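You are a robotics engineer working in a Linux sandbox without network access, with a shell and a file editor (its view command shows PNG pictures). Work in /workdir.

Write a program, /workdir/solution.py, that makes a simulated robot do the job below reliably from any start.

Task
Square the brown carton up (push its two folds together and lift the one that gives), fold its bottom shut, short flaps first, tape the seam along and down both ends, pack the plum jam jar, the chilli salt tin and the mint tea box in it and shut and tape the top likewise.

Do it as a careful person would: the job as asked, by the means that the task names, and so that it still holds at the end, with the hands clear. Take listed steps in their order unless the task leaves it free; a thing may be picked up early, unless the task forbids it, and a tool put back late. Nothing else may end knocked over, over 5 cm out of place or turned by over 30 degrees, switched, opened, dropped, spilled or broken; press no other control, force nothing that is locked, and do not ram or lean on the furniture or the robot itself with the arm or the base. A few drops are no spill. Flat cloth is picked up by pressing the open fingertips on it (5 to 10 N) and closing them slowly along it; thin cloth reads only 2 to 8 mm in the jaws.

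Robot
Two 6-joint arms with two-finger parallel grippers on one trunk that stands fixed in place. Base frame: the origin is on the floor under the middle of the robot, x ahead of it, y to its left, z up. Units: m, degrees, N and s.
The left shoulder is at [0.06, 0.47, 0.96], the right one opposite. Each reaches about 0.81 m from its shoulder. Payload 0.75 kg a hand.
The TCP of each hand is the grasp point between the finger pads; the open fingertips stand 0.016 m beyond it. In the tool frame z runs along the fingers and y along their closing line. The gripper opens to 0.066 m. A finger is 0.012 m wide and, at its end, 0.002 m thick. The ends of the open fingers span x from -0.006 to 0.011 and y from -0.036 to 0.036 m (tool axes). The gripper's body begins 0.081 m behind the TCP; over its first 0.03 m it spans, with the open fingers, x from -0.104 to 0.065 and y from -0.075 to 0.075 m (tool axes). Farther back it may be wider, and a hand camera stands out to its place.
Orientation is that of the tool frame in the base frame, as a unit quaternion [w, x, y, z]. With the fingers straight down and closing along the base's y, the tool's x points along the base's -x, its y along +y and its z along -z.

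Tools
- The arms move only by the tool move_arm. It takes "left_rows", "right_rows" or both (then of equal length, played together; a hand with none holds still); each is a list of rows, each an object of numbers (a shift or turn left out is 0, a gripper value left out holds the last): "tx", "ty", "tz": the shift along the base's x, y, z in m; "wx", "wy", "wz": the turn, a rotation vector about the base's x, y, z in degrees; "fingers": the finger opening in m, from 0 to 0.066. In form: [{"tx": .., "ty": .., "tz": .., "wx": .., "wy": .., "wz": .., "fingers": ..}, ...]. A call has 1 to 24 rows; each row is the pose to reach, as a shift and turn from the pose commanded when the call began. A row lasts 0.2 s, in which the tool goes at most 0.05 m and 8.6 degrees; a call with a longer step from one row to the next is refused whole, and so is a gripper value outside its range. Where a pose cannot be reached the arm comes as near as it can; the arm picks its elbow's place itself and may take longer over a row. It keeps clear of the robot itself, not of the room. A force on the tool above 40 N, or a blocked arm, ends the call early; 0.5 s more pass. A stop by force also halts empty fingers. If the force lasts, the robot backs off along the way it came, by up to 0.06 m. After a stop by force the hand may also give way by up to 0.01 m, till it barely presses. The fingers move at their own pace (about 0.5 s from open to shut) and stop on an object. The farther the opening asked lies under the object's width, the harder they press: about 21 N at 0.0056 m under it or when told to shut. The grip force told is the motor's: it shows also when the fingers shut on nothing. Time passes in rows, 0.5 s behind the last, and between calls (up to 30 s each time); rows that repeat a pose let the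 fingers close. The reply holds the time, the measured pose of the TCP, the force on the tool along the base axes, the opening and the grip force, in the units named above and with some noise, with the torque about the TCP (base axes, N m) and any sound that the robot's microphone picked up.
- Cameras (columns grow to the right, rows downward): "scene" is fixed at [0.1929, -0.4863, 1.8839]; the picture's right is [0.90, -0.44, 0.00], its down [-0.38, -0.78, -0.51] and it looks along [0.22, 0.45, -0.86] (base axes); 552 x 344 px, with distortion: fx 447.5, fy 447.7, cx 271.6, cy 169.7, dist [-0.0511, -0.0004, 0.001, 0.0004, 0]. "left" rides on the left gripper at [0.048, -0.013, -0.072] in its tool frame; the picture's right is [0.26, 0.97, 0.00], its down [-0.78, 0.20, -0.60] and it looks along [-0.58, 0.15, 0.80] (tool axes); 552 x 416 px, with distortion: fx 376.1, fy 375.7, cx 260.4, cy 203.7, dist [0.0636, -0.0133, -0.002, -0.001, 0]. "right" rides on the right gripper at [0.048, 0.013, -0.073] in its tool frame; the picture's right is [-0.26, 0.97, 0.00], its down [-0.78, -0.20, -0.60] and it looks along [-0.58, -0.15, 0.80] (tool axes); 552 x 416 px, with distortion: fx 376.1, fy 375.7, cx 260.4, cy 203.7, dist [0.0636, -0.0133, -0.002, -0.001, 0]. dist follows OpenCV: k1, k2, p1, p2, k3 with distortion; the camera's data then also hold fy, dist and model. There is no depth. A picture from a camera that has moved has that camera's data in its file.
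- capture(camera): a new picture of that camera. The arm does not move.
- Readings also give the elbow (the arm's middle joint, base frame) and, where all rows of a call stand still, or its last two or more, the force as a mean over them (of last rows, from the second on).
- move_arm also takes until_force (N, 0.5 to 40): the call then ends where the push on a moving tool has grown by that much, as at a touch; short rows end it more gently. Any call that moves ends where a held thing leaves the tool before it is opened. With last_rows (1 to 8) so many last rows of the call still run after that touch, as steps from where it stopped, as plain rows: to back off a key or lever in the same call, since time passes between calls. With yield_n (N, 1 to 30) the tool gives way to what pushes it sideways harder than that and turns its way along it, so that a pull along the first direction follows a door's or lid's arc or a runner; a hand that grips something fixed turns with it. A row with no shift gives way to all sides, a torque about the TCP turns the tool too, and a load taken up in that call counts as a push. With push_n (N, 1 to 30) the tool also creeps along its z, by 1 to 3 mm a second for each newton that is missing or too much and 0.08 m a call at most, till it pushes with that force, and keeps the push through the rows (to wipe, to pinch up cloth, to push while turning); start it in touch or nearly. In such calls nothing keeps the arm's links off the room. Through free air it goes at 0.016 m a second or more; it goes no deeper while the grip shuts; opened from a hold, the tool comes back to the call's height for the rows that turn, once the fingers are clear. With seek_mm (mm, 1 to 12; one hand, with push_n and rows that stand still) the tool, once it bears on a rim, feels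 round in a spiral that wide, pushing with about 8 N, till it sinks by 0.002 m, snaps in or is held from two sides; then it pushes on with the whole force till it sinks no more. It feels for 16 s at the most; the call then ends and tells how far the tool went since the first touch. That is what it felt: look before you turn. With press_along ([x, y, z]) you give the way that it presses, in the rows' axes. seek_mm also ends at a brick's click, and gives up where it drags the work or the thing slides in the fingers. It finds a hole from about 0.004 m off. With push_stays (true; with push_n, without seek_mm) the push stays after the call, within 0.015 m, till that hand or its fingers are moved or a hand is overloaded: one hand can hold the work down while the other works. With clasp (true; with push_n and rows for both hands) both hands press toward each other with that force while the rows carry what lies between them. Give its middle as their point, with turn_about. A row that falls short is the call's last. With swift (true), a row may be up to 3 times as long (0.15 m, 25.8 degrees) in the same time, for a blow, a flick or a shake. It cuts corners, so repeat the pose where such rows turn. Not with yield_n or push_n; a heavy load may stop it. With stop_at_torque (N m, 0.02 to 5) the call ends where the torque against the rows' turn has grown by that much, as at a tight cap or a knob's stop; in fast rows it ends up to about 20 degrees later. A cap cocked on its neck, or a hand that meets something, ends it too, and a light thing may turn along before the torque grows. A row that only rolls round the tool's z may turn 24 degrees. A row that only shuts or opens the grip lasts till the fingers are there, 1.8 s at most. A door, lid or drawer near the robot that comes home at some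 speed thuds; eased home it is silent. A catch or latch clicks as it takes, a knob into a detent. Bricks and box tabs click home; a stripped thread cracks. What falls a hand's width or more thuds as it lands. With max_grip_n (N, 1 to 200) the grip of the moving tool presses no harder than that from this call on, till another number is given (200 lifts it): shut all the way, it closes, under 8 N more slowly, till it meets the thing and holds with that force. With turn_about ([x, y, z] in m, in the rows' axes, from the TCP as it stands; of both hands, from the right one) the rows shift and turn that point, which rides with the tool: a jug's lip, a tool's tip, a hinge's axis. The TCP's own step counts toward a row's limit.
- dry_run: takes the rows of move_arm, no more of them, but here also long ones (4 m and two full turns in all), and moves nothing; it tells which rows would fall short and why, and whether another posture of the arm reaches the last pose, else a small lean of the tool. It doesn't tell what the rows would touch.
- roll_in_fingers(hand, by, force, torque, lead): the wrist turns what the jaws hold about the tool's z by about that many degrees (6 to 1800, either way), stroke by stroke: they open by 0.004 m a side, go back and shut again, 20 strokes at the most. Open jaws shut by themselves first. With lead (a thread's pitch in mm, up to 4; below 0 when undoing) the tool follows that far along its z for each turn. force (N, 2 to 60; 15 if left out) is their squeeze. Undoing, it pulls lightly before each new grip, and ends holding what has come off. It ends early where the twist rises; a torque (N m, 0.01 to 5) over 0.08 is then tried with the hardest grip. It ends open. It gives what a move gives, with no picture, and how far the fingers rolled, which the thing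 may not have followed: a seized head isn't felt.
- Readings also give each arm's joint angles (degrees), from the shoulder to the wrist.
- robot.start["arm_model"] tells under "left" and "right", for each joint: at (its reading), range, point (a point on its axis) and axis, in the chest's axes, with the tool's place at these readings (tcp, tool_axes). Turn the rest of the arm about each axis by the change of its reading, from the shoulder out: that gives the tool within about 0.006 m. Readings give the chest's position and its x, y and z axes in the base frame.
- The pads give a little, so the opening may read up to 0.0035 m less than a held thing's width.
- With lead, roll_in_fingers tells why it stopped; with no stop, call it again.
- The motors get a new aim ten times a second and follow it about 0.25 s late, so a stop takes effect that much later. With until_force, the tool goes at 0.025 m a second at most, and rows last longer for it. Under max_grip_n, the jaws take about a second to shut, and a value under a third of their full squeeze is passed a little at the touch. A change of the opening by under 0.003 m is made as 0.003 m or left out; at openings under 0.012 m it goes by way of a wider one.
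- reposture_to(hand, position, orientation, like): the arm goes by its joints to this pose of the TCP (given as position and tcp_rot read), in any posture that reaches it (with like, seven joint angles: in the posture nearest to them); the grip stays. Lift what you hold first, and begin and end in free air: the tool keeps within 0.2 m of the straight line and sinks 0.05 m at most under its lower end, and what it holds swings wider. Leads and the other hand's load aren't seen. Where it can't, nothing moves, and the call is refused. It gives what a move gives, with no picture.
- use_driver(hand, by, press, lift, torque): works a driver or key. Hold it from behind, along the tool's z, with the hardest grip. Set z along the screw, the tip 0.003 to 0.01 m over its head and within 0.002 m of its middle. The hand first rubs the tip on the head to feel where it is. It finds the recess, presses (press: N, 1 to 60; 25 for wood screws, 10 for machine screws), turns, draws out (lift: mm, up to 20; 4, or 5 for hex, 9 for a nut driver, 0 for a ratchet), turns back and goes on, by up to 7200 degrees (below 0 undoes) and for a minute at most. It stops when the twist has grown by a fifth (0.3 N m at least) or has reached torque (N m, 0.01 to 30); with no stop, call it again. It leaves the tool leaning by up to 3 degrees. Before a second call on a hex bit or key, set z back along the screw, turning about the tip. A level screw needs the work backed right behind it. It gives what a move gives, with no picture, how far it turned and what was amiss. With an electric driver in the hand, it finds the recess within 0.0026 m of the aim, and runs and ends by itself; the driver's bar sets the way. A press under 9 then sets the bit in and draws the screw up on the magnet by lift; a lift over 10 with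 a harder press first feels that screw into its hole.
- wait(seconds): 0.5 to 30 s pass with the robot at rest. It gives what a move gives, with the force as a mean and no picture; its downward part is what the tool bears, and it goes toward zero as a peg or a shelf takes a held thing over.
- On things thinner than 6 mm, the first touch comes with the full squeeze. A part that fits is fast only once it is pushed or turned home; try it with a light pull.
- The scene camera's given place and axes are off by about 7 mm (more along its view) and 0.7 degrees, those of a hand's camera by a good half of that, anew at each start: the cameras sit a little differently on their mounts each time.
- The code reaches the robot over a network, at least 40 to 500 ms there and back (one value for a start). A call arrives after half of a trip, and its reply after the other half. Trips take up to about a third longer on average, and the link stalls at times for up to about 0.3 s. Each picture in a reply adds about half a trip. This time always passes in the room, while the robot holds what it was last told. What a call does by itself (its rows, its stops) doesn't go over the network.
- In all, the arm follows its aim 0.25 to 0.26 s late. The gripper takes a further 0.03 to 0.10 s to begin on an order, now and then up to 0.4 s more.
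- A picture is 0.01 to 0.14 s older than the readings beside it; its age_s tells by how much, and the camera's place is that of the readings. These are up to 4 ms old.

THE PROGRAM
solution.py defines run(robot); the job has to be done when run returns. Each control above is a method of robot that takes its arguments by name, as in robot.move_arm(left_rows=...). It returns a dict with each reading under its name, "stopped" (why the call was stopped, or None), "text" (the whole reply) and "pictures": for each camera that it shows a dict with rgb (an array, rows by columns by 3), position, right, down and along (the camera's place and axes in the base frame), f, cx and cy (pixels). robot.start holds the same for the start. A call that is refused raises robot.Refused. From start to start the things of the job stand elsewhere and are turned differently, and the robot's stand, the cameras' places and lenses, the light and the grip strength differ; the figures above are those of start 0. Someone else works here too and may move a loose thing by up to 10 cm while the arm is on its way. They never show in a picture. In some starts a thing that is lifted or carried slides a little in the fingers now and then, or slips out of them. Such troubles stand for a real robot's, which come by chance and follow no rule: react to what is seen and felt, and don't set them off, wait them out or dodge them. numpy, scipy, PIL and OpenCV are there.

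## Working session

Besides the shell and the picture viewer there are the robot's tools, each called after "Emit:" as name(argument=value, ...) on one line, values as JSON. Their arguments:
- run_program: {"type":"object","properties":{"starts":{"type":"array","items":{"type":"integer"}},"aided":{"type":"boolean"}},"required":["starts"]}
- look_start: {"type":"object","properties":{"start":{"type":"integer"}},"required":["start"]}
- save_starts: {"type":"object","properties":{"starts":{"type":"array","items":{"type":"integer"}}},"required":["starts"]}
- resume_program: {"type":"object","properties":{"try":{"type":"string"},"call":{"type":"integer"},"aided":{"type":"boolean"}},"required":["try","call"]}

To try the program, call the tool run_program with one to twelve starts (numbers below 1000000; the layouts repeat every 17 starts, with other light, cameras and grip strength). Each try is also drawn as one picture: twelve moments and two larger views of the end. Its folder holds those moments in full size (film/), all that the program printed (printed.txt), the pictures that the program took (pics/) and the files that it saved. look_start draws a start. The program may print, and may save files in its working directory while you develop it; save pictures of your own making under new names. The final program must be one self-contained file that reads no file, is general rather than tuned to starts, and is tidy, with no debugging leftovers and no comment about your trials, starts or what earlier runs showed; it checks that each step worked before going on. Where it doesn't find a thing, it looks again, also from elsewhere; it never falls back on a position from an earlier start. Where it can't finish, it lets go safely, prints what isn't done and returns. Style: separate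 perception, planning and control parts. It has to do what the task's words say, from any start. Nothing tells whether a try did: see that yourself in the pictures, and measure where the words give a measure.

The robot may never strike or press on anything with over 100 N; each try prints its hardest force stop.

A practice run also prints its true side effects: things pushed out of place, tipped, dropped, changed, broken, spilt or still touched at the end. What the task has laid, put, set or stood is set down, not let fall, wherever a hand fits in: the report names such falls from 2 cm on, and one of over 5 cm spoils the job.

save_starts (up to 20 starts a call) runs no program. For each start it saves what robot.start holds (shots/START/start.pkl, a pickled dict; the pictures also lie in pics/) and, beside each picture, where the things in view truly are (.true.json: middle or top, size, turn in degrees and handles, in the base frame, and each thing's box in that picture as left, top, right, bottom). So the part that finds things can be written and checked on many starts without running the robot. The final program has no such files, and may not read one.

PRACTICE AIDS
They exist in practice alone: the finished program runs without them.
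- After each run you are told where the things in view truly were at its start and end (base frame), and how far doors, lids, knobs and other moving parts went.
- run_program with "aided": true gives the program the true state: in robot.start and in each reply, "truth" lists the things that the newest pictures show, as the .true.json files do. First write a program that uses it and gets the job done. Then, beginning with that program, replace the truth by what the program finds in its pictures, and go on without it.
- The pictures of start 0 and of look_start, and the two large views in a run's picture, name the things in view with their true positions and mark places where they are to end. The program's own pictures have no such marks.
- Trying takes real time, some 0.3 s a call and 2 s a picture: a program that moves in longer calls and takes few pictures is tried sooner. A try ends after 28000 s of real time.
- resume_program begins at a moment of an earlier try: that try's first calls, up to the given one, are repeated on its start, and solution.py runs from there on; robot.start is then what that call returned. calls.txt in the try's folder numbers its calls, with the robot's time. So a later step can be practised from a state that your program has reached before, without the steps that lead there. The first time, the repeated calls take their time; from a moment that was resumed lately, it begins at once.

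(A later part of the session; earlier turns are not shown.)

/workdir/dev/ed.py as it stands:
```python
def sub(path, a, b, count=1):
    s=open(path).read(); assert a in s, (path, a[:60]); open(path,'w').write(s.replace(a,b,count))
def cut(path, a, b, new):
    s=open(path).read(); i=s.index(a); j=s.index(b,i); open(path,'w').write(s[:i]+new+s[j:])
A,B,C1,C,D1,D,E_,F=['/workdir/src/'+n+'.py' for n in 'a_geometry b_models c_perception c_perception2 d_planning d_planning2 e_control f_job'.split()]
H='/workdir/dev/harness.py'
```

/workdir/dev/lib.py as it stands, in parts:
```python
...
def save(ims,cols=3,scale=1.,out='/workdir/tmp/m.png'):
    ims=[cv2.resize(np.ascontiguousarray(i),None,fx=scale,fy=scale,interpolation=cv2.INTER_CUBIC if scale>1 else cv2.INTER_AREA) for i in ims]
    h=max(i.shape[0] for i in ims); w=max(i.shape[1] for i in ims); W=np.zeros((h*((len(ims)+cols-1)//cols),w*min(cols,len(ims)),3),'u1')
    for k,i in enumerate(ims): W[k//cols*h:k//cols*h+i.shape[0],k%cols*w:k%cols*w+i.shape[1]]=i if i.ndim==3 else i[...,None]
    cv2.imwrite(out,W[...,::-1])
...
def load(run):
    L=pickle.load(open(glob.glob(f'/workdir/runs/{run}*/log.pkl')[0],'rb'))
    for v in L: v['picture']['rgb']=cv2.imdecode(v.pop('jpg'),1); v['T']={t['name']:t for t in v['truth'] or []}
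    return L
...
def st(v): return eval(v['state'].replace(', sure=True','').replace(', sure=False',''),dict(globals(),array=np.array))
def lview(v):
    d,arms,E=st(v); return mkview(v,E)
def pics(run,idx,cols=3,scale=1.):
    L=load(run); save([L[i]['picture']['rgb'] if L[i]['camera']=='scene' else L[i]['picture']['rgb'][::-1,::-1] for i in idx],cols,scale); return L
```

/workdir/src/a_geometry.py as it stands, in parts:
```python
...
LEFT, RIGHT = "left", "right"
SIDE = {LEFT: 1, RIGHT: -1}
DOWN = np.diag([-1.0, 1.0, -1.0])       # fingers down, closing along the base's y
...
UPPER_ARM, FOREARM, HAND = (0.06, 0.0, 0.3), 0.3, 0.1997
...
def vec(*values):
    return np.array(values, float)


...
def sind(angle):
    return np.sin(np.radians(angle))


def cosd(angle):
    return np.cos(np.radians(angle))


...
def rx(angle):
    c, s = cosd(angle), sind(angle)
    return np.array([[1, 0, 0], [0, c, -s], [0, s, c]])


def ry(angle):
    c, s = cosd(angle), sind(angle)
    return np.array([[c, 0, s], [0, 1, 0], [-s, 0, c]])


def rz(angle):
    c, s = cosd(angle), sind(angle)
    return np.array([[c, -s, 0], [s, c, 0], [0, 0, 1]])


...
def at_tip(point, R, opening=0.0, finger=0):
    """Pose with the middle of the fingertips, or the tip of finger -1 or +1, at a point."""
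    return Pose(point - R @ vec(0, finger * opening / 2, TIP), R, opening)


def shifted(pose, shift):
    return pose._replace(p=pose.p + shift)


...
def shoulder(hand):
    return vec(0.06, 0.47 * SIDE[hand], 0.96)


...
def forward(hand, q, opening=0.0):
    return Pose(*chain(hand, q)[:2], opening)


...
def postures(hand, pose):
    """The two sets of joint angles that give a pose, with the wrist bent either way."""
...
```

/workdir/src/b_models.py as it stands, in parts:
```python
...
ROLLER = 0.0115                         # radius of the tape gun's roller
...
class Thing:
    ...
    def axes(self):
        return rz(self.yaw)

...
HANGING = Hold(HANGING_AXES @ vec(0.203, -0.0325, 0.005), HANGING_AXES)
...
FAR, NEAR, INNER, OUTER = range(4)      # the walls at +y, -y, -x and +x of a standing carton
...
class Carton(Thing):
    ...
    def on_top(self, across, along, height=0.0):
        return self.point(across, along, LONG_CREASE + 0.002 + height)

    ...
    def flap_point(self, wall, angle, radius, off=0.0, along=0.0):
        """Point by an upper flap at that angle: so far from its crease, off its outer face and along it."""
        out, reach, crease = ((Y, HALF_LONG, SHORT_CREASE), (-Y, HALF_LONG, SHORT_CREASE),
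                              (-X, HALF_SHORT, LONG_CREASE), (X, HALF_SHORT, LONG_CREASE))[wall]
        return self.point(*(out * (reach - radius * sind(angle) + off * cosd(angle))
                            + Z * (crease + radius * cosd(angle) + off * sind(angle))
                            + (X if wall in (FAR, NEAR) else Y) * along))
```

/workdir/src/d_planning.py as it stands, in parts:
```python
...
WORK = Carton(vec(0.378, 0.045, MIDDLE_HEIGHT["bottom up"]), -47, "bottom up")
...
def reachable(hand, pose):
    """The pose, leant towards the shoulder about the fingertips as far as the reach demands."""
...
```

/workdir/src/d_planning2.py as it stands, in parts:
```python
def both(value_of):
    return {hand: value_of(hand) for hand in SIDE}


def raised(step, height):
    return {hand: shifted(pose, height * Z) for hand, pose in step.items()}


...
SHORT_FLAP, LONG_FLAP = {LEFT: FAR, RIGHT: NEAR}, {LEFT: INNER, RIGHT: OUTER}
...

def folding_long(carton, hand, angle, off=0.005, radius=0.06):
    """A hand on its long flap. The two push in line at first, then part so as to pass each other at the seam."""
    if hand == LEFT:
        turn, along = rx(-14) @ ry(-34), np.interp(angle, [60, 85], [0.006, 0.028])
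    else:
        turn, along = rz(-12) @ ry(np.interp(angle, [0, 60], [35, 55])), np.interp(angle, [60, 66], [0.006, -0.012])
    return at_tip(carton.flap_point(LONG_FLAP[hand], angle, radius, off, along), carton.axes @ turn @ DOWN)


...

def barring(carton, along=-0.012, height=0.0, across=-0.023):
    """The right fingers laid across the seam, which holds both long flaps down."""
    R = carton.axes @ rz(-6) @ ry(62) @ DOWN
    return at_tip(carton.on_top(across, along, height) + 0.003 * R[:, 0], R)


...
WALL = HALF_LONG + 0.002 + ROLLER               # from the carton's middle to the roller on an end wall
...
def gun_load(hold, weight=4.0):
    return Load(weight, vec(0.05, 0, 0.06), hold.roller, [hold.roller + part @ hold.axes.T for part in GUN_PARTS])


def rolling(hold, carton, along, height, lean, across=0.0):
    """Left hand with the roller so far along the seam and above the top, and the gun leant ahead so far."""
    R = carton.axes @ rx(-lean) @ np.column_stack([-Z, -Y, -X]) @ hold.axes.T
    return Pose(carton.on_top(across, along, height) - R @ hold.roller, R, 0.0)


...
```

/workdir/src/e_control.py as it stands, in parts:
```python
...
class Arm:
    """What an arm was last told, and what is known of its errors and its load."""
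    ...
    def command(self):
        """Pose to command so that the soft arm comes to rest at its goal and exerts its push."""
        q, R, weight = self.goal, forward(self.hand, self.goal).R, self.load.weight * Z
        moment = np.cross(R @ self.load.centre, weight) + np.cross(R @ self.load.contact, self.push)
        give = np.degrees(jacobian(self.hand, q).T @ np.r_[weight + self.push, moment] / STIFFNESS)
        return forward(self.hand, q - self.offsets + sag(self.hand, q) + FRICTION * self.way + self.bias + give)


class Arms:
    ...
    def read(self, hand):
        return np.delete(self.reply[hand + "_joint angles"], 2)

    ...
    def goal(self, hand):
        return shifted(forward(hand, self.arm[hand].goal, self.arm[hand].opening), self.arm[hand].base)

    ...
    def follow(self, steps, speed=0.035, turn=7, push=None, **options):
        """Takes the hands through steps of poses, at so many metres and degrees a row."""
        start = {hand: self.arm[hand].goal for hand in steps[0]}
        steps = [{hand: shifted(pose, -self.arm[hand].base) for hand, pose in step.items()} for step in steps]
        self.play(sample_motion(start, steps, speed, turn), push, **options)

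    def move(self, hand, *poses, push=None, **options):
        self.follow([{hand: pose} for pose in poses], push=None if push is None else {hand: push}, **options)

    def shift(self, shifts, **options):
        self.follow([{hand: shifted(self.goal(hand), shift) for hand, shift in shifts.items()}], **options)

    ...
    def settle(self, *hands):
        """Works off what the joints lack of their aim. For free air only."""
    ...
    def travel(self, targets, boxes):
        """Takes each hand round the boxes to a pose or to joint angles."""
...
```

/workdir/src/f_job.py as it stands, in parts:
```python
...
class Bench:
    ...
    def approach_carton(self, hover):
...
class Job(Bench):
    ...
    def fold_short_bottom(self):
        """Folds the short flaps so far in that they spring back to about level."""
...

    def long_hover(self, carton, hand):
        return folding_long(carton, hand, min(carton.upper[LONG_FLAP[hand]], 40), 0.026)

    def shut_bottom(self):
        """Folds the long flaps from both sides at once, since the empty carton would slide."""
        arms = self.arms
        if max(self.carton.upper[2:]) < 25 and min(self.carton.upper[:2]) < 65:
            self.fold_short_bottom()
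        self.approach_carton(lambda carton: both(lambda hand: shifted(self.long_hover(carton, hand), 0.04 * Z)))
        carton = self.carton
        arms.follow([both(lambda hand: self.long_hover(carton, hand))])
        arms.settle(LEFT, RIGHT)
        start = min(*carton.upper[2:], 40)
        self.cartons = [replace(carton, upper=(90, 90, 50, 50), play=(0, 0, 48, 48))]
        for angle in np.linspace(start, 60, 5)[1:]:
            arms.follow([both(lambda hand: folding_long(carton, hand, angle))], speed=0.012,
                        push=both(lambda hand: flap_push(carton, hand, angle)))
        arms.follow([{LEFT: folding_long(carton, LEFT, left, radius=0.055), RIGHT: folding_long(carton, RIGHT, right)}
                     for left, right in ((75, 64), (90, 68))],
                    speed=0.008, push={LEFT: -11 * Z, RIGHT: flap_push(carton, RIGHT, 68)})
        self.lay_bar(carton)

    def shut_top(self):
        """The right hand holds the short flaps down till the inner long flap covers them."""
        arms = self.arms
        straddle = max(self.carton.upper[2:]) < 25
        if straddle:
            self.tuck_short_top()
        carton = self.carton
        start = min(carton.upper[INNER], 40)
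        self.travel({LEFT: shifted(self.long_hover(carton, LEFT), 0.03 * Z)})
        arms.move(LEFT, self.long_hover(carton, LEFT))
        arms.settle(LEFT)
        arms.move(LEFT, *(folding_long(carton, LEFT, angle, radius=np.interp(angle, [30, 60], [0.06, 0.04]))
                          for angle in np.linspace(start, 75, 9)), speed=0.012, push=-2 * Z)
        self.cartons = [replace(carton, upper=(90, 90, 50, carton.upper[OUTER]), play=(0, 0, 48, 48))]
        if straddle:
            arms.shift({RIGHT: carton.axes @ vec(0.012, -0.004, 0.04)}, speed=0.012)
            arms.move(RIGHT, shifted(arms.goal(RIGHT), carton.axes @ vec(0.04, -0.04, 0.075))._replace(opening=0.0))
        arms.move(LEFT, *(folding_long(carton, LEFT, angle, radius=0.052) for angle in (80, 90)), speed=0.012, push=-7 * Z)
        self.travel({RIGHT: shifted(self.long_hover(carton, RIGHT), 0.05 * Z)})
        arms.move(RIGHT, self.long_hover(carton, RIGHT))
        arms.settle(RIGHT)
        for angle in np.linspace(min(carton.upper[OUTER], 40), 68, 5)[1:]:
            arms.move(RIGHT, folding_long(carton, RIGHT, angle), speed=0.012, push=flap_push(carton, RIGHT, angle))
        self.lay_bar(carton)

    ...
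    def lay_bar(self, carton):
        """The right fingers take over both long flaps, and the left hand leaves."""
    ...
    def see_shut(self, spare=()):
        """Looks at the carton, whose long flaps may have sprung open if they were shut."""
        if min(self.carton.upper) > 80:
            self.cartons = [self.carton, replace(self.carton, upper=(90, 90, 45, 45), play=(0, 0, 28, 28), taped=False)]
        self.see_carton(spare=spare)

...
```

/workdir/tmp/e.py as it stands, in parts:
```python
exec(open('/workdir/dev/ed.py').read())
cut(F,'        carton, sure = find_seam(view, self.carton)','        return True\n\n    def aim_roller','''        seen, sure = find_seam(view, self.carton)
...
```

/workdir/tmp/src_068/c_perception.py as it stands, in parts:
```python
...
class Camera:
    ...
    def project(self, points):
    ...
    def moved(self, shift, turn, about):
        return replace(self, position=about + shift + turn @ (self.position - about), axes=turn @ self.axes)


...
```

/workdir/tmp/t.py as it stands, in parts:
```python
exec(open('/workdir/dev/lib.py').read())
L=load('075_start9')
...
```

```bash
cd /workdir; cat > tmp/e1.py <<'EOF'
exec(open('/workdir/dev/ed.py').read())
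cut(F,'    def long_hover(self, carton, hand):','    def shut_top(self):','''    def shut_bottom(self):
        """The right hand props the empty carton, low on the outer flap, while the left one begins with the inner."""
        arms = self.arms
        if max(self.carton.upper[2:]) < 25 and min(self.carton.upper[:2]) < 65:
            self.fold_short_bottom()

        def hover(carton):
            return {LEFT: before_long(carton, LEFT), RIGHT: before_long(carton, RIGHT, 0.04)}

        self.approach_carton(lambda carton: raised(hover(carton), 0.04))
        carton = self.carton
        arms.follow([hover(carton)])
        arms.settle(LEFT, RIGHT)
        self.cartons = [replace(carton, upper=(90, 90, 45, 45), play=(0, 0, 48, 48))]
        for left, right, radius in ((15, 3, 0.04), (30, 7, 0.04), (45, 15, 0.042), (60, 35, 0.05)):
            touch = {LEFT: (max(left, rest_angle(carton, LEFT)), 0.06), RIGHT: (max(right, rest_angle(carton, RIGHT)), radius)}
            arms.follow([both(lambda hand: folding_long(carton, hand, *touch[hand]))], speed=0.01,
                        push=both(lambda hand: flap_push(carton, hand, *touch[hand])))
        arms.follow([{LEFT: folding_long(carton, LEFT, left, 0.055), RIGHT: folding_long(carton, RIGHT, right, radius)}
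                     for left, right, radius in ((75, 55, 0.056), (85, 63, 0.06), (90, 68, 0.06))],
                    speed=0.008, push={LEFT: -11 * Z, RIGHT: flap_push(carton, RIGHT, 68)})
        self.lay_bar(carton)

''')
cut(F,'        start = min(carton.upper[INNER], 40)\n','        self.lay_bar(carton)\n\n    def tuck','''        self.travel({LEFT: shifted(before_long(carton, LEFT), 0.03 * Z)})
        arms.move(LEFT, before_long(carton, LEFT))
        arms.settle(LEFT)
        arms.move(LEFT, *(folding_long(carton, LEFT, angle, np.interp(angle, [30, 60], [0.06, 0.04]))
                          for angle in np.linspace(rest_angle(carton, LEFT), 75, 9)), speed=0.012, push=-2 * Z)
        self.cartons = [replace(carton, upper=(90, 90, 50, carton.upper[OUTER]), play=(0, 0, 48, 48))]
        if straddle:
            arms.shift({RIGHT: carton.axes @ vec(0.012, -0.004, 0.04)}, speed=0.012)
            arms.move(RIGHT, shifted(arms.goal(RIGHT), carton.axes @ vec(0.04, -0.04, 0.075))._replace(opening=0.0))
        arms.move(LEFT, *(folding_long(carton, LEFT, angle, 0.052) for angle in (80, 90)), speed=0.012, push=-7 * Z)
        self.travel({RIGHT: shifted(before_long(carton, RIGHT), 0.05 * Z)})
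        arms.move(RIGHT, before_long(carton, RIGHT))
        arms.settle(RIGHT)
        for angle in np.linspace(rest_angle(carton, RIGHT), 68, 5)[1:]:
            arms.move(RIGHT, folding_long(carton, RIGHT, angle), speed=0.012, push=flap_push(carton, RIGHT, angle))
''')
cut(D,'def folding_long(','def barring(','''def folding_long(carton, hand, angle, radius=0.06, off=0.005):
    """A hand on its long flap. The two push in line at first, then part so as to pass each other at the seam."""
    if hand == LEFT:
        turn, along = rx(-14) @ ry(-34), np.interp(angle, [60, 85], [0.006, 0.028])
    else:
        share = np.clip(angle / 60, 0, 1)
        turn = rx(14 - 14 * share) @ rz(-8 - 4 * share) @ ry(42 + 13 * share)
        along = np.interp(angle, [45, 62], [0.006, -0.012])
    return at_tip(carton.flap_point(LONG_FLAP[hand], angle, radius, off, along), carton.axes @ turn @ DOWN)


def rest_angle(carton, hand):
    return min(carton.upper[LONG_FLAP[hand]], 40)


def before_long(carton, hand, radius=0.06):
    return folding_long(carton, hand, rest_angle(carton, hand), radius, 0.024)


def flap_push(carton, hand, angle, radius=0.06):
    """Force that holds a long flap at that angle."""
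    return carton.axes @ vec(SIDE[hand] * cosd(angle), 0, -sind(angle)) * (1.5 + 0.09 * angle) * 0.06 / radius


''')
sub(F,"replace(self.carton, upper=(90, 90, 45, 45), play=(0, 0, 28, 28), taped=False)","replace(self.carton, upper=(90, 90, 38, 38), play=(0, 0, 40, 40), taped=False)")
EOF
python tmp/e1.py; python dev/m1.py 9 7; grep -n "far_end" -A14 runs/075_start9/dev.txt | cut -c1-230 | head -40
```

```text
    left start [44. 31. 64. -1. 75.  4.] [0.449 0.099 0.966] other 50 []
    left end [56. 17. 87.  0. 58. 15.] [0.342 0.056 0.969] other 4 []
9 t [4, 63, 91, 224, 263, 296, 316, 337, 358, 507, 511] calls 260 cpu 14 {'take_gun/t:cartonr': -2, 'take_gun:cartonr': -2, 'take_gun:backl': 6, 'lay:hands': 2, 'tape_near_end:hands': 4, 'tape_seam:hands': 8, 'turn_over:jointl': 7, 'turn_over:deckr': 5, 'pack:cartonr': -2, 'shut_top:hands': 11, 'put_gun:backl': 7}
    left start [44. 31. 64. -1. 75.  4.] [0.449 0.099 0.966] other 50 []
    left end [56. 17. 87.  0. 58. 15.] [0.342 0.056 0.969] other 4 []
7 t [5, 76, 104, 236, 275, 307, 328, 352, 377, 526, 530] calls 270 cpu 14 {'take_gun/t:cartonr': -2, 'take_gun:cartonr': -2, 'lay:hands': 2, 'tape_near_end:hands': 4, 'tape_seam:hands': 8, 'turn_over:jointl': 7, 'turn_over:deckr': 5, 'pack:cartonr': -1, 'shut_top:hands': 11}
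164:> 185 t=374 close_bottom/close/tape_far_end pic 66
165:   186 tape_far_end roll n7 L lack[1 2 5] w22.1 roller [-1 101 6] TRUE [4 89 11] lean 38 tilt 91 t6 0.46 push[0 0 -10]  
166:   187 tape_far_end roll n6 L lack[0 1 6] w22.1 roller [-1 113 5] TRUE [4 101 11] lean 45 tilt 91 t6 0.04 push[0 0 -5]  !rip
167:   188 tape_far_end roll n13 L lack[0 0 2] w21.8 roller [-2 127 -9] TRUE [4 125 -10] lean 55 tilt 91 t6 -0.28 push[0 0 -1]  
168:> 188 t=382 close_bottom/close/tape_far_end/lay pic 66
169-   189 lay roll n3 L lack[1 1 -3] w21.8 roller [0 126 -16] TRUE [7 126 -17] lean 59 tilt 91 t6 -0.21 push[0 0 0]  
170-   190 lay roll n3 L lack[5 9 1] w23.6 roller [1 108 -15] TRUE [5 120 -33] lean 54 tilt 92 t6 -0.77 push[-0 -9 0]  !rip
171-   191 lay roll n7 L lack[6 11 -3] w23.6 roller [0 106 -52] TRUE [6 120 -71] lean 54 tilt 92 t6 -0.61 push[-0 -9 0]  
172:   192 tape_far_end roll n8 L lack[6 12 3] w23.6 roller [1 104 -53] TRUE [4 121 -70] lean 42 tilt 92 t6 -0.23 push[0 -5 -1]  
173:   193 tape_far_end roll n5 L lack[3 6 2] w23.6 roller [0 109 -53] TRUE [6 126 -66] lean 36 tilt 92 t6 -0.30 push[0 -5 -1]  
174:   194 tape_far_end roll n4 L lack[1 3 0] w23.6 roller [0 113 -52] TRUE [6 133 -64] lean 29 tilt 92 t6 -0.40 push[0 -5 -1]  
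175:   195 tape_far_end roll n4 L lack[-2 -0 -2] w23.6 roller [2 117 -50] TRUE [5 139 -59] lean 23 tilt 92 t6 -0.47 push[0 -5 -1]  
176:   196 tape_far_end roll n4 L lack[-4 -3 -5] w23.6 roller [4 122 -48] TRUE [3 143 -54] lean 17 tilt 91 t6 -0.53 push[0 -5 -1]  
177:   197 tape_far_end roll n9 L lack[1 1 1] w23.6 roller [0 150 -51] TRUE [6 170 -61] lean 28 tilt 92 t6 -0.14 push[0 0 0]  
178:   198 tape_far_end roll n7 L lack[0 -0 0] w23.6 roller [-1 164 40] TRUE [2 183 32] lean 24 tilt 92 t6 -0.22 push[0 0 0]  !snap
179-   199 close shift n6 R lack[3 -1 3] w0.0 roller [-1 165 40] TRUE [4 185 33] lean 23 tilt 92 t6 -0.19 push[0 0 0]  
180-   200 close shift n2 R lack[5 -1 3] w0.0 roller [-1 165 40] TRUE [4 185 33] lean 23 tilt 92 t6 -0.19 push[0 0 0]  
181-> 200 t=406 close_bottom/close/put_gun pic 66
182-   201 put_gun travel n21 L lack[0 2 1] F[4 -1 -4] w23   
183-   202 put_gun travel n11 L lack[-1 0 -1] F[3 -0 -4] w22   
184-   203 put_gun move n2 L lack[-1 1 -0] F[-1 0 -2] w22   
185-   204 put_gun move n8 L lack[-1 1 -1] F[-1 0 1] w22   
186-   205 put_gun move n9 L lack[0 1 0] F[-2 1 4] w22   
187-   206 put_gun move n1 L lack[-0 1 0] F[-1 0 5] w22   
188-   207 put_gun grip n1 L lack[1 1 1] F[1 0 -0] w50   
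189-   208 put_gun shift n5 L lack[-0 -0 -1] F[-1 -0 -2] w50   
190-   209 put_gun move n2 L lack[-0 1 -0] F[0 -1 -2] w50   
191-  = tape gun pics 66.. shares [0.79] cpu 0.2 found [565 419 769] 8.1 true [569 420 769] 8.0 
192-> 211 t=427 close_bottom/close/check_tape pic 68
```

```bash
cd /workdir; rm -f dev/m1_extra.py; ls runs | grep -E "^(06[4-9]|07)" | tr '\n' ' '; echo; grep -h -B8 "snap" runs/06[4-9]*/dev.txt runs/07[0-4]*/dev.txt | cut -c1-200 | head -70
```

```text
064_start9 065_start9 066_start0 067_start9 068_start9 069_start9 070_start9 071_start9 072_start9 073_start9 074_start0 074_start4 074_start7 074_start9 075_start4 075_start7 075_start9 
   178 CODE roll n4 L lack[-4 -5 2] F[1 -5 3] w22 roller [-39 11] TRUE [-22 -38 11] lean 2 side 0 yaw -91 tilt 90 
     TRUE [-22 -38 11] lean 2 side 0 yaw -92 tilt 90 [386 16 864] -47.5 bottom up sh 2.6 [95 93 90 90]
   181 CODE roll n4 L lack[-4 -6 1] F[2 -4 4] w22 roller [-20 11] TRUE [-20 -19 11] lean 4 side -0 yaw -92 tilt 90 
     TRUE [-21 -20 11] lean 4 side 0 yaw -92 tilt 90 [385 17 864] -47.0 bottom up sh 2.6 [95 93 90 90]
   184 CODE roll n4 L lack[-4 -6 1] F[1 -4 3] w22 roller [-1 11] TRUE [-22 0 11] lean 6 side 1 yaw -92 tilt 90 
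     TRUE [-22 0 11] lean 6 side 1 yaw -92 tilt 90 [385 17 864] -47.0 bottom up sh 2.6 [95 93 90 90]
   187 CODE roll n4 L lack[-5 -7 1] F[2 -4 3] w22 roller [18 11] TRUE [-19 20 11] lean 7 side -0 yaw -90 tilt 90 
     TRUE [-19 20 11] lean 7 side -0 yaw -90 tilt 90 [385 17 864] -47.0 bottom up sh 2.6 [94 93 90 90]
   190 CODE roll n4 L lack[-4 -8 0] F[3 -4 4] w22 roller [38 11] TRUE [-21 39 11] lean 10 side 0 yaw -89 tilt 90 !snap
--
   190 CODE roll n4 L lack[-2 -3 -5] F[-0 -3 5] w22 roller [-43 17] TRUE [-6 -41 12] lean 2 tilt 90  !rip
   192 CODE roll n4 L lack[-2 -4 -6] F[1 -3 5] w22 roller [-24 18] TRUE [-8 -22 12] lean 4 tilt 90  !rip
   194 CODE roll n4 L lack[-3 -4 -5] F[1 -4 6] w22 roller [-4 17] TRUE [-7 -2 12] lean 6 tilt 90  
   196 CODE roll n4 L lack[-2 -4 -6] F[0 -1 4] w22 roller [14 18] TRUE [-10 16 12] lean 8 tilt 90  
   198 CODE roll n4 L lack[-1 -4 -7] F[-3 2 8] w22 roller [31 18] TRUE [-10 31 12] lean 11 tilt 90  
   200 CODE roll n4 L lack[-4 -3 -7] F[-2 -0 5] w22 roller [52 18] TRUE [-7 48 12] lean 15 tilt 89  
   202 CODE roll n4 L lack[-3 -2 -6] F[-2 -0 5] w22 roller [70 17] TRUE [-8 68 11] lean 17 tilt 90  
   204 CODE roll n4 L lack[-1 -3 -6] F[-3 0 4] w22 roller [85 17] TRUE [-9 78 11] lean 21 tilt 90  
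   206 CODE roll n5 L lack[-1 -3 -3] F[-4 1 2] w23 roller [105 13] TRUE [-11 89 12] lean 28 tilt 90  !snap
--
   192 CODE roll n7 L lack[4 1 1] F[-6 2 0] w22 roller [98 10] TRUE [-5 97 11] lean 27 tilt 90 | [385 18 864] -47.0 bot 3 [94 93 90 90][? -0 ? 1] !rip
   194 CODE roll n7 L lack[1 -1 6] F[-6 2 -6] w22 roller [116 5] TRUE [-4 114 6] lean 34 tilt 89 | [385 18 864] -47.0 bot 3 [94 93 90 90][? -0 ? 1] 
   196 CODE roll n7 L lack[2 0 -1] F[-6 1 -6] w22 roller [121 6] TRUE [-2 120 7] lean 42 tilt 90 | [385 18 864] -47.0 bot 3 [94 93 90 90][? -0 ? 1] 
   198 CODE roll n13 L lack[2 2 -5] F[-7 2 -6] w22 roller [122 -11] TRUE [2 121 -11] lean 56 tilt 91 | [385 18 864] -47.0 bot 3 [94 93 90 90][? -0 ? 1] 
   200 CODE roll n2 L lack[2 2 -3] F[10 1 -4] w23 roller [112 -11] TRUE [3 122 -24] lean 53 tilt 90 | [385 18 864] -47.0 bot 3 [94 93 90 90][? -0 ? 1] 
   202 CODE roll n3 L lack[3 3 -4] F[6 1 -2] w23 roller [110 -24] TRUE [6 122 -39] lean 53 tilt 90 | [385 18 864] -47.0 bot 3 [94 93 90 90][? -0 ? 1] 
   204 CODE roll n3 L lack[3 4 -10] F[3 2 -2] w23 roller [110 -36] TRUE [4 120 -50] lean 53 tilt 90 | [385 18 864] -47.0 bot 3 [94 93 90 90][? -0 ? 1] 
   206 CODE roll n4 L lack[3 5 -5] F[8 -0 -4] w23 roller [108 -41] TRUE [5 120 -54] lean 47 tilt 90 | [385 18 864] -47.0 bot 3 [94 93 90 90][? -0 ? 1] 
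   208 CODE roll n4 L lack[2 3 -4] F[8 1 -3] w23 roller [108 -41] TRUE [9 121 -53] lean 41 tilt 90 | [385 18 864] -47.0 bot 3 [94 93 90 90][? -0 ? 1] !snap
--
   193 CODE roll n10 L lack[2 2 -6] F[-7 0 -4] w22 roller [123 -6] TRUE [7 122 -6] lean 60 tilt 91 | [381 22 864] -47.0 bot 3 [94 93 90 90][? -0 ? ?] 
   195 CODE roll n2 L lack[0 0 -6] F[10 1 -4] w22 roller [116 -1] TRUE [10 120 -10] lean 59 tilt 91 | [381 22 864] -47.0 bot 3 [94 93 90 90][? -0 ? ?] 
   197 CODE roll n1 L lack[3 4 -7] F[10 0 -4] w23 roller [109 4] TRUE [9 120 -12] lean 57 tilt 90 | [381 22 864] -47.0 bot 3 [94 93 90 90][? -0 ? ?] 
   199 CODE roll n1 L lack[3 4 -9] F[13 3 -4] w24 roller [108 7] TRUE [4 121 -11] lean 57 tilt 92 | [382 22 864] -47.3 bot 3 [94 93 90 90][? -0 ? ?] !rip
   201 CODE roll n3 L lack[4 4 -11] F[2 4 -3] w24 roller [107 -8] TRUE [3 120 -27] lean 57 tilt 93 | [382 22 864] -47.3 bot 3 [94 93 90 90][? -0 ? ?] !rip
   203 CODE roll n4 L lack[4 4 -15] F[4 3 -2] w24 roller [107 -23] TRUE [3 120 -43] lean 57 tilt 93 | [382 22 864] -47.3 bot 3 [94 93 90 90][? -0 ? ?] !rip
   205 CODE roll n5 L lack[5 9 -3] F[9 -1 -4] w24 roller [103 -41] TRUE [1 119 -58] lean 48 tilt 92 | [382 22 864] -47.3 bot 3 [94 93 90 90][? -0 ? ?] 
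   207 CODE roll n5 L lack[5 7 -3] F[8 -0 -4] w24 roller [103 -42] TRUE [4 121 -56] lean 40 tilt 92 | [382 22 864] -47.3 bot 3 [94 93 90 90][? -0 ? ?] 
   209 CODE roll n5 L lack[3 5 -3] F[8 -1 -4] w24 roller [104 -42] TRUE [4 124 -54] lean 33 tilt 91 | [381 22 864] -47.0 bot 3 [94 93 90 90][? -0 ? ?] !snap
--
  = find_seam 3.1 0.77
> 165 t=332 close_bottom/close/tape_near_end pic 17
   166 tape_near_end roll n3 L lack[-2 -1 1] F[-2 5 -7] w22 roller [-43 -67 29] TRUE [-38 -69 29] lean -0 tilt 89 | [381 20 864] -39.0 bot 3 [98 98 90 87] 
   167 tape_near_end roll n7 L lack[0 0 2] F[-0 4 -5] w22 roller [0 -138 -41] TRUE [5 -139 -41] lean -0 tilt 89 | [381 20 864] -39.0 bot 3 [98 98 90 87] 
> 167 t=336 close_bottom/close/tape_near_end/lay pic 17
   168 lay roll n2 L lack[-1 2 3] F[3 -9 -2] w22 roller [3 -133 -54] TRUE [7 -134 -54] lean -0 tilt 89 | [381 20 864] -39.0 bot 3 [98 98 90 87] 
   169 lay roll n3 L lack[-5 -2 0] F[-0 -11 -1] w23 roller [6 -100 -49] TRUE [9 -121 -54] lean 1 tilt 90 | [381 20 864] -39.0 bot 3 [98 98 90 87] 
   170 lay roll n6 L lack[-6 -4 -3] F[-3 -1 -4] w23 roller [8 -99 -5] TRUE [12 -121 -9] lean 2 tilt 91 | [381 20 864] -39.0 bot 3 [98 98 90 87] !rip
   171 lay roll n4 L lack[-3 1 3] F[3 -9 -2] w22 roller [5 -130 -54] TRUE [16 -131 -56] lean -1 tilt 92 | [381 20 864] -39.0 bot 3 [98 98 90 87] !snap
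--
   181 tape_seam move n4 R lack[-0 -1 0] F[-1 1 -1] w0 roller [1 -103 18] TRUE [18 -104 12] lean 2 tilt 96 | [382 19 864] -39.0 bot 3 [93 93 53 90] 
> 181 t=359 close_bottom/close/tape_seam/see_roller pic 17
  = find_roller [-11 22 0] 0.05
  = find_seam 0.4 1.25
   183 tape_seam move n1 R lack[-2 0 2] F[5 2 0] w0 roller [1 -103 18] TRUE [18 -106 11] lean 2 tilt 96 | [382 19 864] -38.7 bot 3 [93 93 53 90] 
> 183 t=361 close_bottom/close/tape_seam/lay pic 18
   184 lay roll n2 L lack[5 2 -7] F[-2 2 2] w22 roller [-0 -99 17] TRUE [18 -101 11] lean 1 tilt 95 | [382 19 864] -38.7 bot 2 [93 93 53 90] 
   185 lay roll n2 L lack[4 3 -7] F[0 -5 12] w22 roller [3 -100 18] TRUE [18 -100 11] lean 1 tilt 95 | [382 19 864] -38.7 bot 2 [93 93 53 90] 
   186 lay roll n19 L lack[6 2 -6] F[2 -3 7] w22 roller [-1 -6 18] TRUE [14 -7 11] lean 10 tilt 94 | [382 20 864] -38.9 bot 2 [93 93 53 90] !snap
--
   185 CODE roll n6 L lack[2 2 6] w21.8 roller [2 -122 19] TRUE [3 -125 10] lean 1 tilt 95 t6 0.00 push[0 0 0]  
   186 CODE roll n4 L lack[1 1 -1] w21.8 roller [2 -98 23] TRUE [2 -101 14] lean 1 tilt 95 t6 -0.04 push[0 0 0]  
   187 CODE roll n1 L lack[2 1 -1] w21.8 roller [1 -98 14] TRUE [0 -97 14] lean 1 tilt 95 t6 -0.04 push[0 0 0]  
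force ramp top
   188 CODE roll n1 L lack[2 1 -2] w21.8 roller [2 -98 14] TRUE [1 -98 14] lean 1 tilt 95 t6 -0.11 push[0 0 -1]  
   189 CODE roll n1 L lack[2 -1 -1] w21.8 roller [-1 -95 13] TRUE [1 -93 13] lean 1 tilt 95 t6 -0.11 push[0 0 -2] | [381 20 864] -38.9 bot 3 [98 97 90 88] 
   190 CODE roll n1 L lack[2 -1 -1] w22.0 roller [-2 -96 12] TRUE [2 -95 13] lean 1 tilt 95 t6 -0.14 push[0 0 -3]  
   191 CODE roll n1 L lack[1 -1 -2] w21.8 roller [-2 -96 13] TRUE [3 -94 14] lean 1 tilt 95 t6 -0.17 push[0 0 -4] | [381 20 864] -38.9 bot 3 [98 97 90 87] 
   192 CODE roll n1 L lack[2 -1 2] w21.8 roller [-4 -96 10] TRUE [1 -92 12] lean 0 tilt 95 t6 -0.07 push[0 0 -5] | [381 20 864] -38.9 bot 3 [98 97 90 89] !snap, rip
```

```bash
cd /workdir; cat > tmp/t1.py <<'EOF'
exec(open('/workdir/dev/lib.py').read())
c=replace(WORK,upper=(90,)*4)
for lean,h in ((60,-.017),(60,-.05),(48,-.054),(35,-.054),(0,-.05)):
    al=WALL if lean else -WALL
    p=rolling(HANGING,c,al,h,lean); q=postures(LEFT,reachable(LEFT,p))[0]
    a=Arm(LEFT,q,0,*np.zeros((3,6)),*np.zeros((2,3)),gun_load(HANGING)); s0=a.command(); a.push=c.axes@vec(0,-1,0)*5; s1=a.command()
    d=(s1.p+s1.R@HANGING.roller-s0.p-s0.R@HANGING.roller)@c.axes/5
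    print(lean,h,'mm/N',d*1000,'q',q.round())
EOF
python tmp/t1.py; sed -n '/near_end pic/,/tape_far_end pic/p' runs/075_start9/dev.txt | cut -c1-200
```

```text
60 -0.017 mm/N [-0.042 -3.771  0.925] q [  6.  42.  56.  68.  85. -26.]
60 -0.05 mm/N [-0.057 -3.781  0.843] q [  6.  43.  60.  68.  83. -31.]
48 -0.054 mm/N [ 0.025 -4.33   0.978] q [ 10.  33.  67.  60.  76. -33.]
35 -0.054 mm/N [ 0.101 -4.953  0.901] q [ 16.  24.  73.  50.  67. -32.]
0 -0.05 mm/N [-1.354 -5.624  0.03 ] q [ 74.  20.  70. -20.  56.  34.]
> 164 t=332 close_bottom/close/tape_near_end pic 65
   165 tape_near_end roll n2 L lack[-2 -0 2] w21.8 roller [-57 -67 28] TRUE [-55 -69 28] lean -0 tilt 89 t6 0.00 push[0 0 0]  
   166 tape_near_end roll n7 L lack[1 2 2] w21.8 roller [-0 -141 -42] TRUE [1 -143 -43] lean 0 tilt 89 t6 -0.03 push[0 0 0] | [381 43 864] -46.0 bot 3 [92 92 90 87] 
> 166 t=336 close_bottom/close/tape_near_end/lay pic 65
   167 lay roll n1 L lack[0 1 3] w21.8 roller [-0 -134 -53] TRUE [3 -134 -53] lean -0 tilt 89 t6 -0.06 push[0 0 0]  
   168 lay roll n3 L lack[-12 -5 4] w23.0 roller [4 -99 -52] TRUE [7 -122 -56] lean 4 tilt 91 t6 0.48 push[0 9 0]  
   169 lay roll n7 L lack[-13 -7 1] w23.0 roller [5 -99 -7] TRUE [9 -121 -12] lean 4 tilt 91 t6 0.63 push[0 9 0]  !rip
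   170 tape_near_end roll n2 L lack[-11 -6 -1] w22.9 roller [4 -102 2] TRUE [8 -121 -2] lean 4 tilt 91 t6 -0.01 push[0 3 1]  
   171 tape_near_end roll n5 L lack[-4 -1 -0] w21.8 roller [1 -118 25] TRUE [12 -120 22] lean 0 tilt 92 t6 -0.04 push[0 0 0]  
> 171 t=345 close_bottom/close/tape_near_end/lay pic 65
   172 lay roll n3 L lack[-0 1 4] w21.8 roller [-1 -97 22] TRUE [9 -100 19] lean 0 tilt 92 t6 -0.03 push[0 0 0]  
   173 lay roll n4 L lack[-0 0 -2] w21.8 roller [3 -98 14] TRUE [11 -102 11] lean 1 tilt 92 t6 -0.12 push[0 0 -9] | [381 43 864] -46.0 bot 3 [93 92 90 90] !rip
   174 lay roll n5 L lack[5 2 -2] w21.8 roller [-1 -75 13] TRUE [9 -77 11] lean 1 tilt 92 t6 -0.07 push[0 0 -9] | [380 45 864] -46.0 bot 3 [93 92 90 90] !rip
> 174 t=350 close_bottom/close/tape_seam pic 65
   175 tape_seam shift n6 R lack[5 -2 4] w0.0 roller [-0 -75 12] TRUE [9 -77 11] lean 1 tilt 92 t6 -0.06 push[0 0 -9]  
   176 tape_seam move n4 R lack[2 -1 0] w0.0 roller [-1 -75 12] TRUE [9 -77 11] lean 1 tilt 92 t6 -0.05 push[0 0 -9]  
> 176 t=354 close_bottom/close/tape_seam/see_roller pic 65
  = find_roller [-5 -7 0] 0.41
  = find_seam 0.9 -0.5 8.31
   178 tape_seam move n2 R lack[0 -1 2] w0.0 roller [-0 -74 12] TRUE [7 -75 12] lean 0 tilt 92 t6 -0.04 push[0 0 -9]  
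> 178 t=356 close_bottom/close/tape_seam/lay pic 66
   179 lay roll n1 L lack[4 0 -0] w21.8 roller [-4 -72 12] TRUE [6 -74 11] lean 0 tilt 91 t6 -0.10 push[0 0 -9]  
   180 lay roll n18 L lack[3 3 0] w21.8 roller [0 -5 11] TRUE [7 -5 11] lean 10 tilt 91 t6 0.01 push[0 0 -9]  !rip, rip
> 180 t=362 close_bottom/close/tape_seam/lay pic 66
   181 lay roll n1 L lack[3 3 0] w21.8 roller [-0 -5 11] TRUE [7 -8 11] lean 11 tilt 91 t6 0.03 push[0 0 -9]  
   182 lay roll n21 L lack[2 4 1] w21.8 roller [1 71 10] TRUE [5 66 11] lean 24 tilt 90 t6 0.27 push[0 0 -9]  !rip, rip, rip
   183 lay roll n6 L lack[2 5 3] w22.0 roller [1 85 9] TRUE [5 77 12] lean 30 tilt 90 t6 0.36 push[0 0 -9]  !rip
   184 tape_seam move n4 R lack[4 -2 -0] w0.0 roller [1 85 9] TRUE [5 77 12] lean 30 tilt 90 t6 0.37 push[0 0 -9]  
   185 tape_seam move n6 R lack[4 -2 1] w0.0 roller [0 85 9] TRUE [5 77 12] lean 30 tilt 90 t6 0.34 push[0 0 -9]  
> 185 t=374 close_bottom/close/tape_far_end pic 66
```

```bash
cd /workdir; cat > tmp/t1.py <<'EOF'
exec(open('/workdir/dev/lib.py').read())
L=load('075_start9')
for i,v in enumerate(L):
    if i>=60: print(i,v['camera'],v['where'])
pics('075_start9',[64,65],2,1.3)
EOF
python tmp/t1.py | awk '{printf "%s; ", $0}' | cut -c1-3000
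```

```text
60 scene close_bottom/close/shut_bottom/lay_bar/press_bar; 61 left close_bottom/close/shut_bottom/lay_bar/press_bar; 62 scene close_bottom/close/take_gun; 63 left close_bottom/close/take_gun; 64 right close_bottom/close/aim_roller/see_roller; 65 right close_bottom/close/tape_seam/see_roller; 66 scene close_bottom/close/put_gun; 67 left close_bottom/close/put_gun; 68 scene close_bottom/close/check_tape/see_shut; 69 left close_bottom/close/check_tape/see_shut; 70 right close_bottom/close/check_tape/see_shut; 71 scene close_bottom/close/check_tape; 72 left close_bottom/close/check_tape; 73 right close_bottom/close/check_tape; 74 scene turn_over; 75 left turn_over; 76 right turn_over; 77 scene turn_over; 78 left turn_over; 79 right turn_over; 80 scene turn_over; 81 left turn_over; 82 right turn_over; 83 scene spread_flaps; 84 left spread_flaps; 85 right spread_flaps; 86 scene spread_flaps; 87 left spread_flaps; 88 right spread_flaps; 89 scene spread_flaps; 90 scene pack; 91 scene pack; 92 right pack; 93 scene pack; 94 right pack; 95 right pack; 96 scene pack; 97 scene pack; 98 right pack; 99 scene pack; 100 right pack; 101 right pack; 102 scene pack; 103 scene pack; 104 right pack; 105 scene pack; 106 right pack; 107 right pack; 
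```

View /workdir/tmp/m.png

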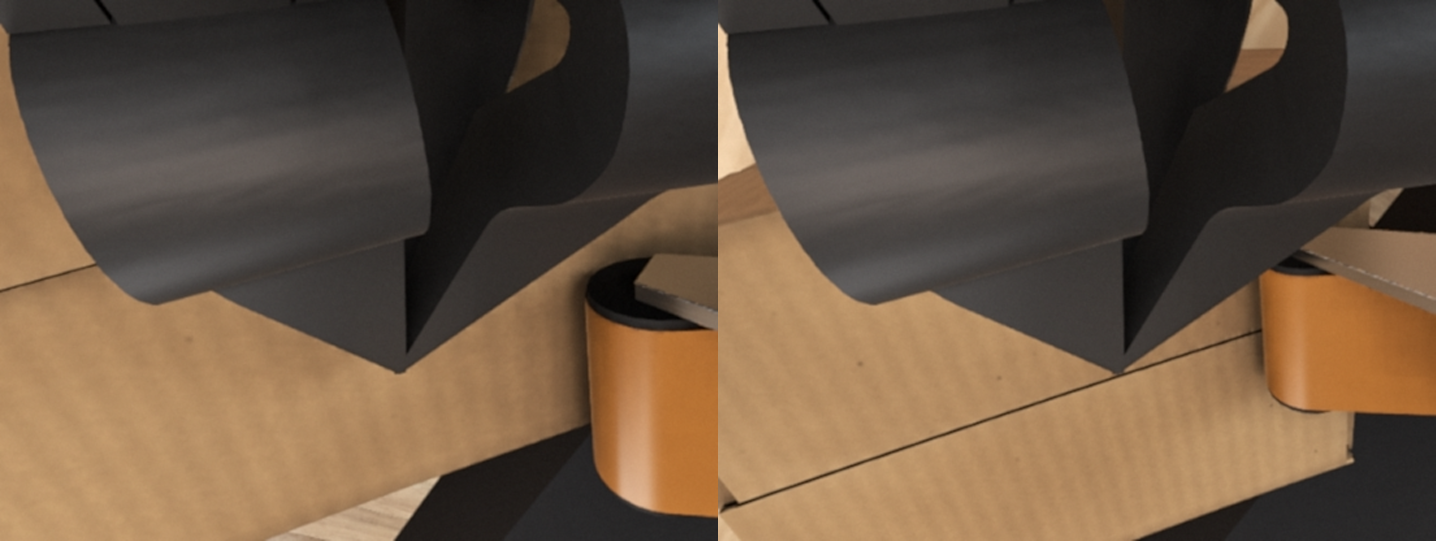

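```bash
cd /workdir; grep -n "class Camera" -A22 src/c_perception.py | head -60; grep -n "class View" -A45 src/c_perception.py
```

```text
17:class Camera:
18-    position: np.ndarray
19-    axes: np.ndarray                            # right, down and along, as columns
20-    focal: np.ndarray
21-    middle: np.ndarray
22-    distortion: np.ndarray
23-
24-    def project(self, points):
25-        local = (points - self.position) @ self.axes
26-        depth = np.maximum(local[..., 2], 1e-3)
27-        x, y = local[..., 0] / depth, local[..., 1] / depth
28-        k1, k2, p1, p2 = self.distortion[:4]
29-        r2 = np.minimum(x * x + y * y, 1.5)
30-        scale = 1 + r2 * (k1 + r2 * k2)
31-        return np.stack([x * scale + 2 * p1 * x * y + p2 * (r2 + 2 * x * x),
32-                         y * scale + 2 * p2 * x * y + p1 * (r2 + 2 * y * y)], -1) * self.focal + self.middle
33-
34-    def moved(self, shift, turn, about):
35-        return replace(self, position=about + shift + turn @ (self.position - about), axes=turn @ self.axes)
36-
37-
38-def sample(image, pixels):
39-    """The image's values at any array of pixels; zero outside it."""
50:class View:
51-    """A picture, where its camera is, and which of its pixels the robot does not hide."""
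52-
53-    def __init__(self, name, picture, joints, errors, hiding):
54-        self.name, self.joints = name, joints
55-        u, _, v = np.linalg.svd(np.column_stack([picture["right"], picture["down"], picture["along"]]))
56-        self.given = Camera(vec(*picture["position"]), u @ v, vec(picture["f"], picture.get("fy", picture["f"])),
57-                            vec(picture["cx"], picture["cy"]), vec(*picture.get("dist", np.zeros(5))))
58-        self.camera = self.corrected(errors)
59-        self.log = blur(np.log(picture["rgb"].astype(np.float32) + 12), 0.7)
60-        free = np.ones(self.log.shape[:2], np.uint8)
61-        for part in hiding:
62-            ahead = part[(part - self.camera.position) @ self.camera.axes[:, 2] > 0.015]
63-            if len(ahead) > 2:
64-                cv2.fillConvexPoly(free, cv2.convexHull(self.camera.project(ahead).astype(np.int32)), 0)
65-        margin = 7 if name == SCENE else 31
66-        self.free = cv2.erode(free, np.ones((margin, margin))).astype(np.float32)
67-
68-    def corrected(self, errors):
69-        """The camera, given the errors (mm and degrees) of its mount and of its arm's joints and place."""
70-        camera = self.given
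71-        camera = camera.moved(camera.axes @ errors[:3] / 1000, from_rotvec(camera.axes @ errors[3:6]), camera.position)
72-        if self.name == SCENE:
73-            return camera
74-        read, true = forward(self.name, self.joints), forward(self.name, self.joints + errors[6:12])
75-        return camera.moved(true.p - read.p + errors[12:] / 1000, true.R @ read.R.T, read.p)
76-
77-    def scale(self, point):
78-        """Pixels to the metre at a point."""
79-        return self.camera.focal[0] / np.linalg.norm(point - self.camera.position)
80-
81-    def sees(self, points, boxes=()):
82-        """Which points are in the picture, with neither the robot nor a box before them."""
83-        seen = sample(self.free, self.camera.project(points)) > 0.99
84-        for box in boxes:
85-            start = (points - box.centre) @ box.axes
86-            ray = (self.camera.position - points) @ box.axes + 1e-12
87-            ends = (np.stack([-box.half, box.half])[:, None] * 0.999 - start) / ray
88-            enter, leave = ends.min(0).max(1), ends.max(0).min(1)
89-            seen &= (enter > leave) | (leave * np.linalg.norm(ray, axis=1) < 0.001)
90-        return seen
91-
92-    def tints(self, points):
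93-        """How much redder than green, and greener than blue, the picture is at points than the table is."""
94-        table = TABLE * Z + table_grid((0.3, -0.5), (0.7, 0.55), 0.02)
95-        wood = sample(self.log, self.camera.project(table[self.sees(table)]))
```

```bash
cd /workdir; cat > tmp/t1.py <<'EOF'
exec(open('/workdir/dev/lib.py').read())
L=load('075_start9'); v=L[65]; w=lview(v); d,arms,E=st(v); c=d['cartons'][0]
q=np.delete(v['reply']['right_joint angles'],2)+E[RIGHT][6:12]; P=shifted(forward(RIGHT,q),E[RIGHT][12:]/1000)
im=w.rgb.copy()
cols=[(255,0,0),(0,255,0),(0,0,255),(255,255,0),(0,255,255)]
for col,args in zip(cols,[(-.012,.04,.047),(-.012,.02,.07),(-.025,.015,.065),(-.02,.012,.055),(-.035,.02,.08)]):
    B=barring(c,*args); cam=w.camera.moved(B.p-P.p,B.R@P.R.T,P.p)
    print(args,np.linalg.norm(B.p-HAND*B.R[:,2]-shoulder(RIGHT)))
    for ac in (0.008,):
        rim=np.array([c.on_top(ac+.026,-.077+.011*cosd(a),ROLLER+.011*sind(a)) for a in range(0,360,12)])
        for u in cam.project(rim): cv2.circle(im,tuple(np.round(u).astype(int)),1,col,-1)
    seam=np.array([c.on_top(0,a) for a in np.arange(-.1,.1,.01)])
    for u in cam.project(seam): cv2.circle(im,tuple(np.round(u).astype(int)),1,col,-1)
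save([im[::-1,::-1]],1,1.5)
EOF
python tmp/t1.py
```

```text
(-0.012, 0.04, 0.047) 0.570129795358582
(-0.012, 0.02, 0.07) 0.5711513972139806
(-0.025, 0.015, 0.065) 0.5568684338207246
(-0.02, 0.012, 0.055) 0.5594938337755766
(-0.035, 0.02, 0.08) 0.5510213695341458
```

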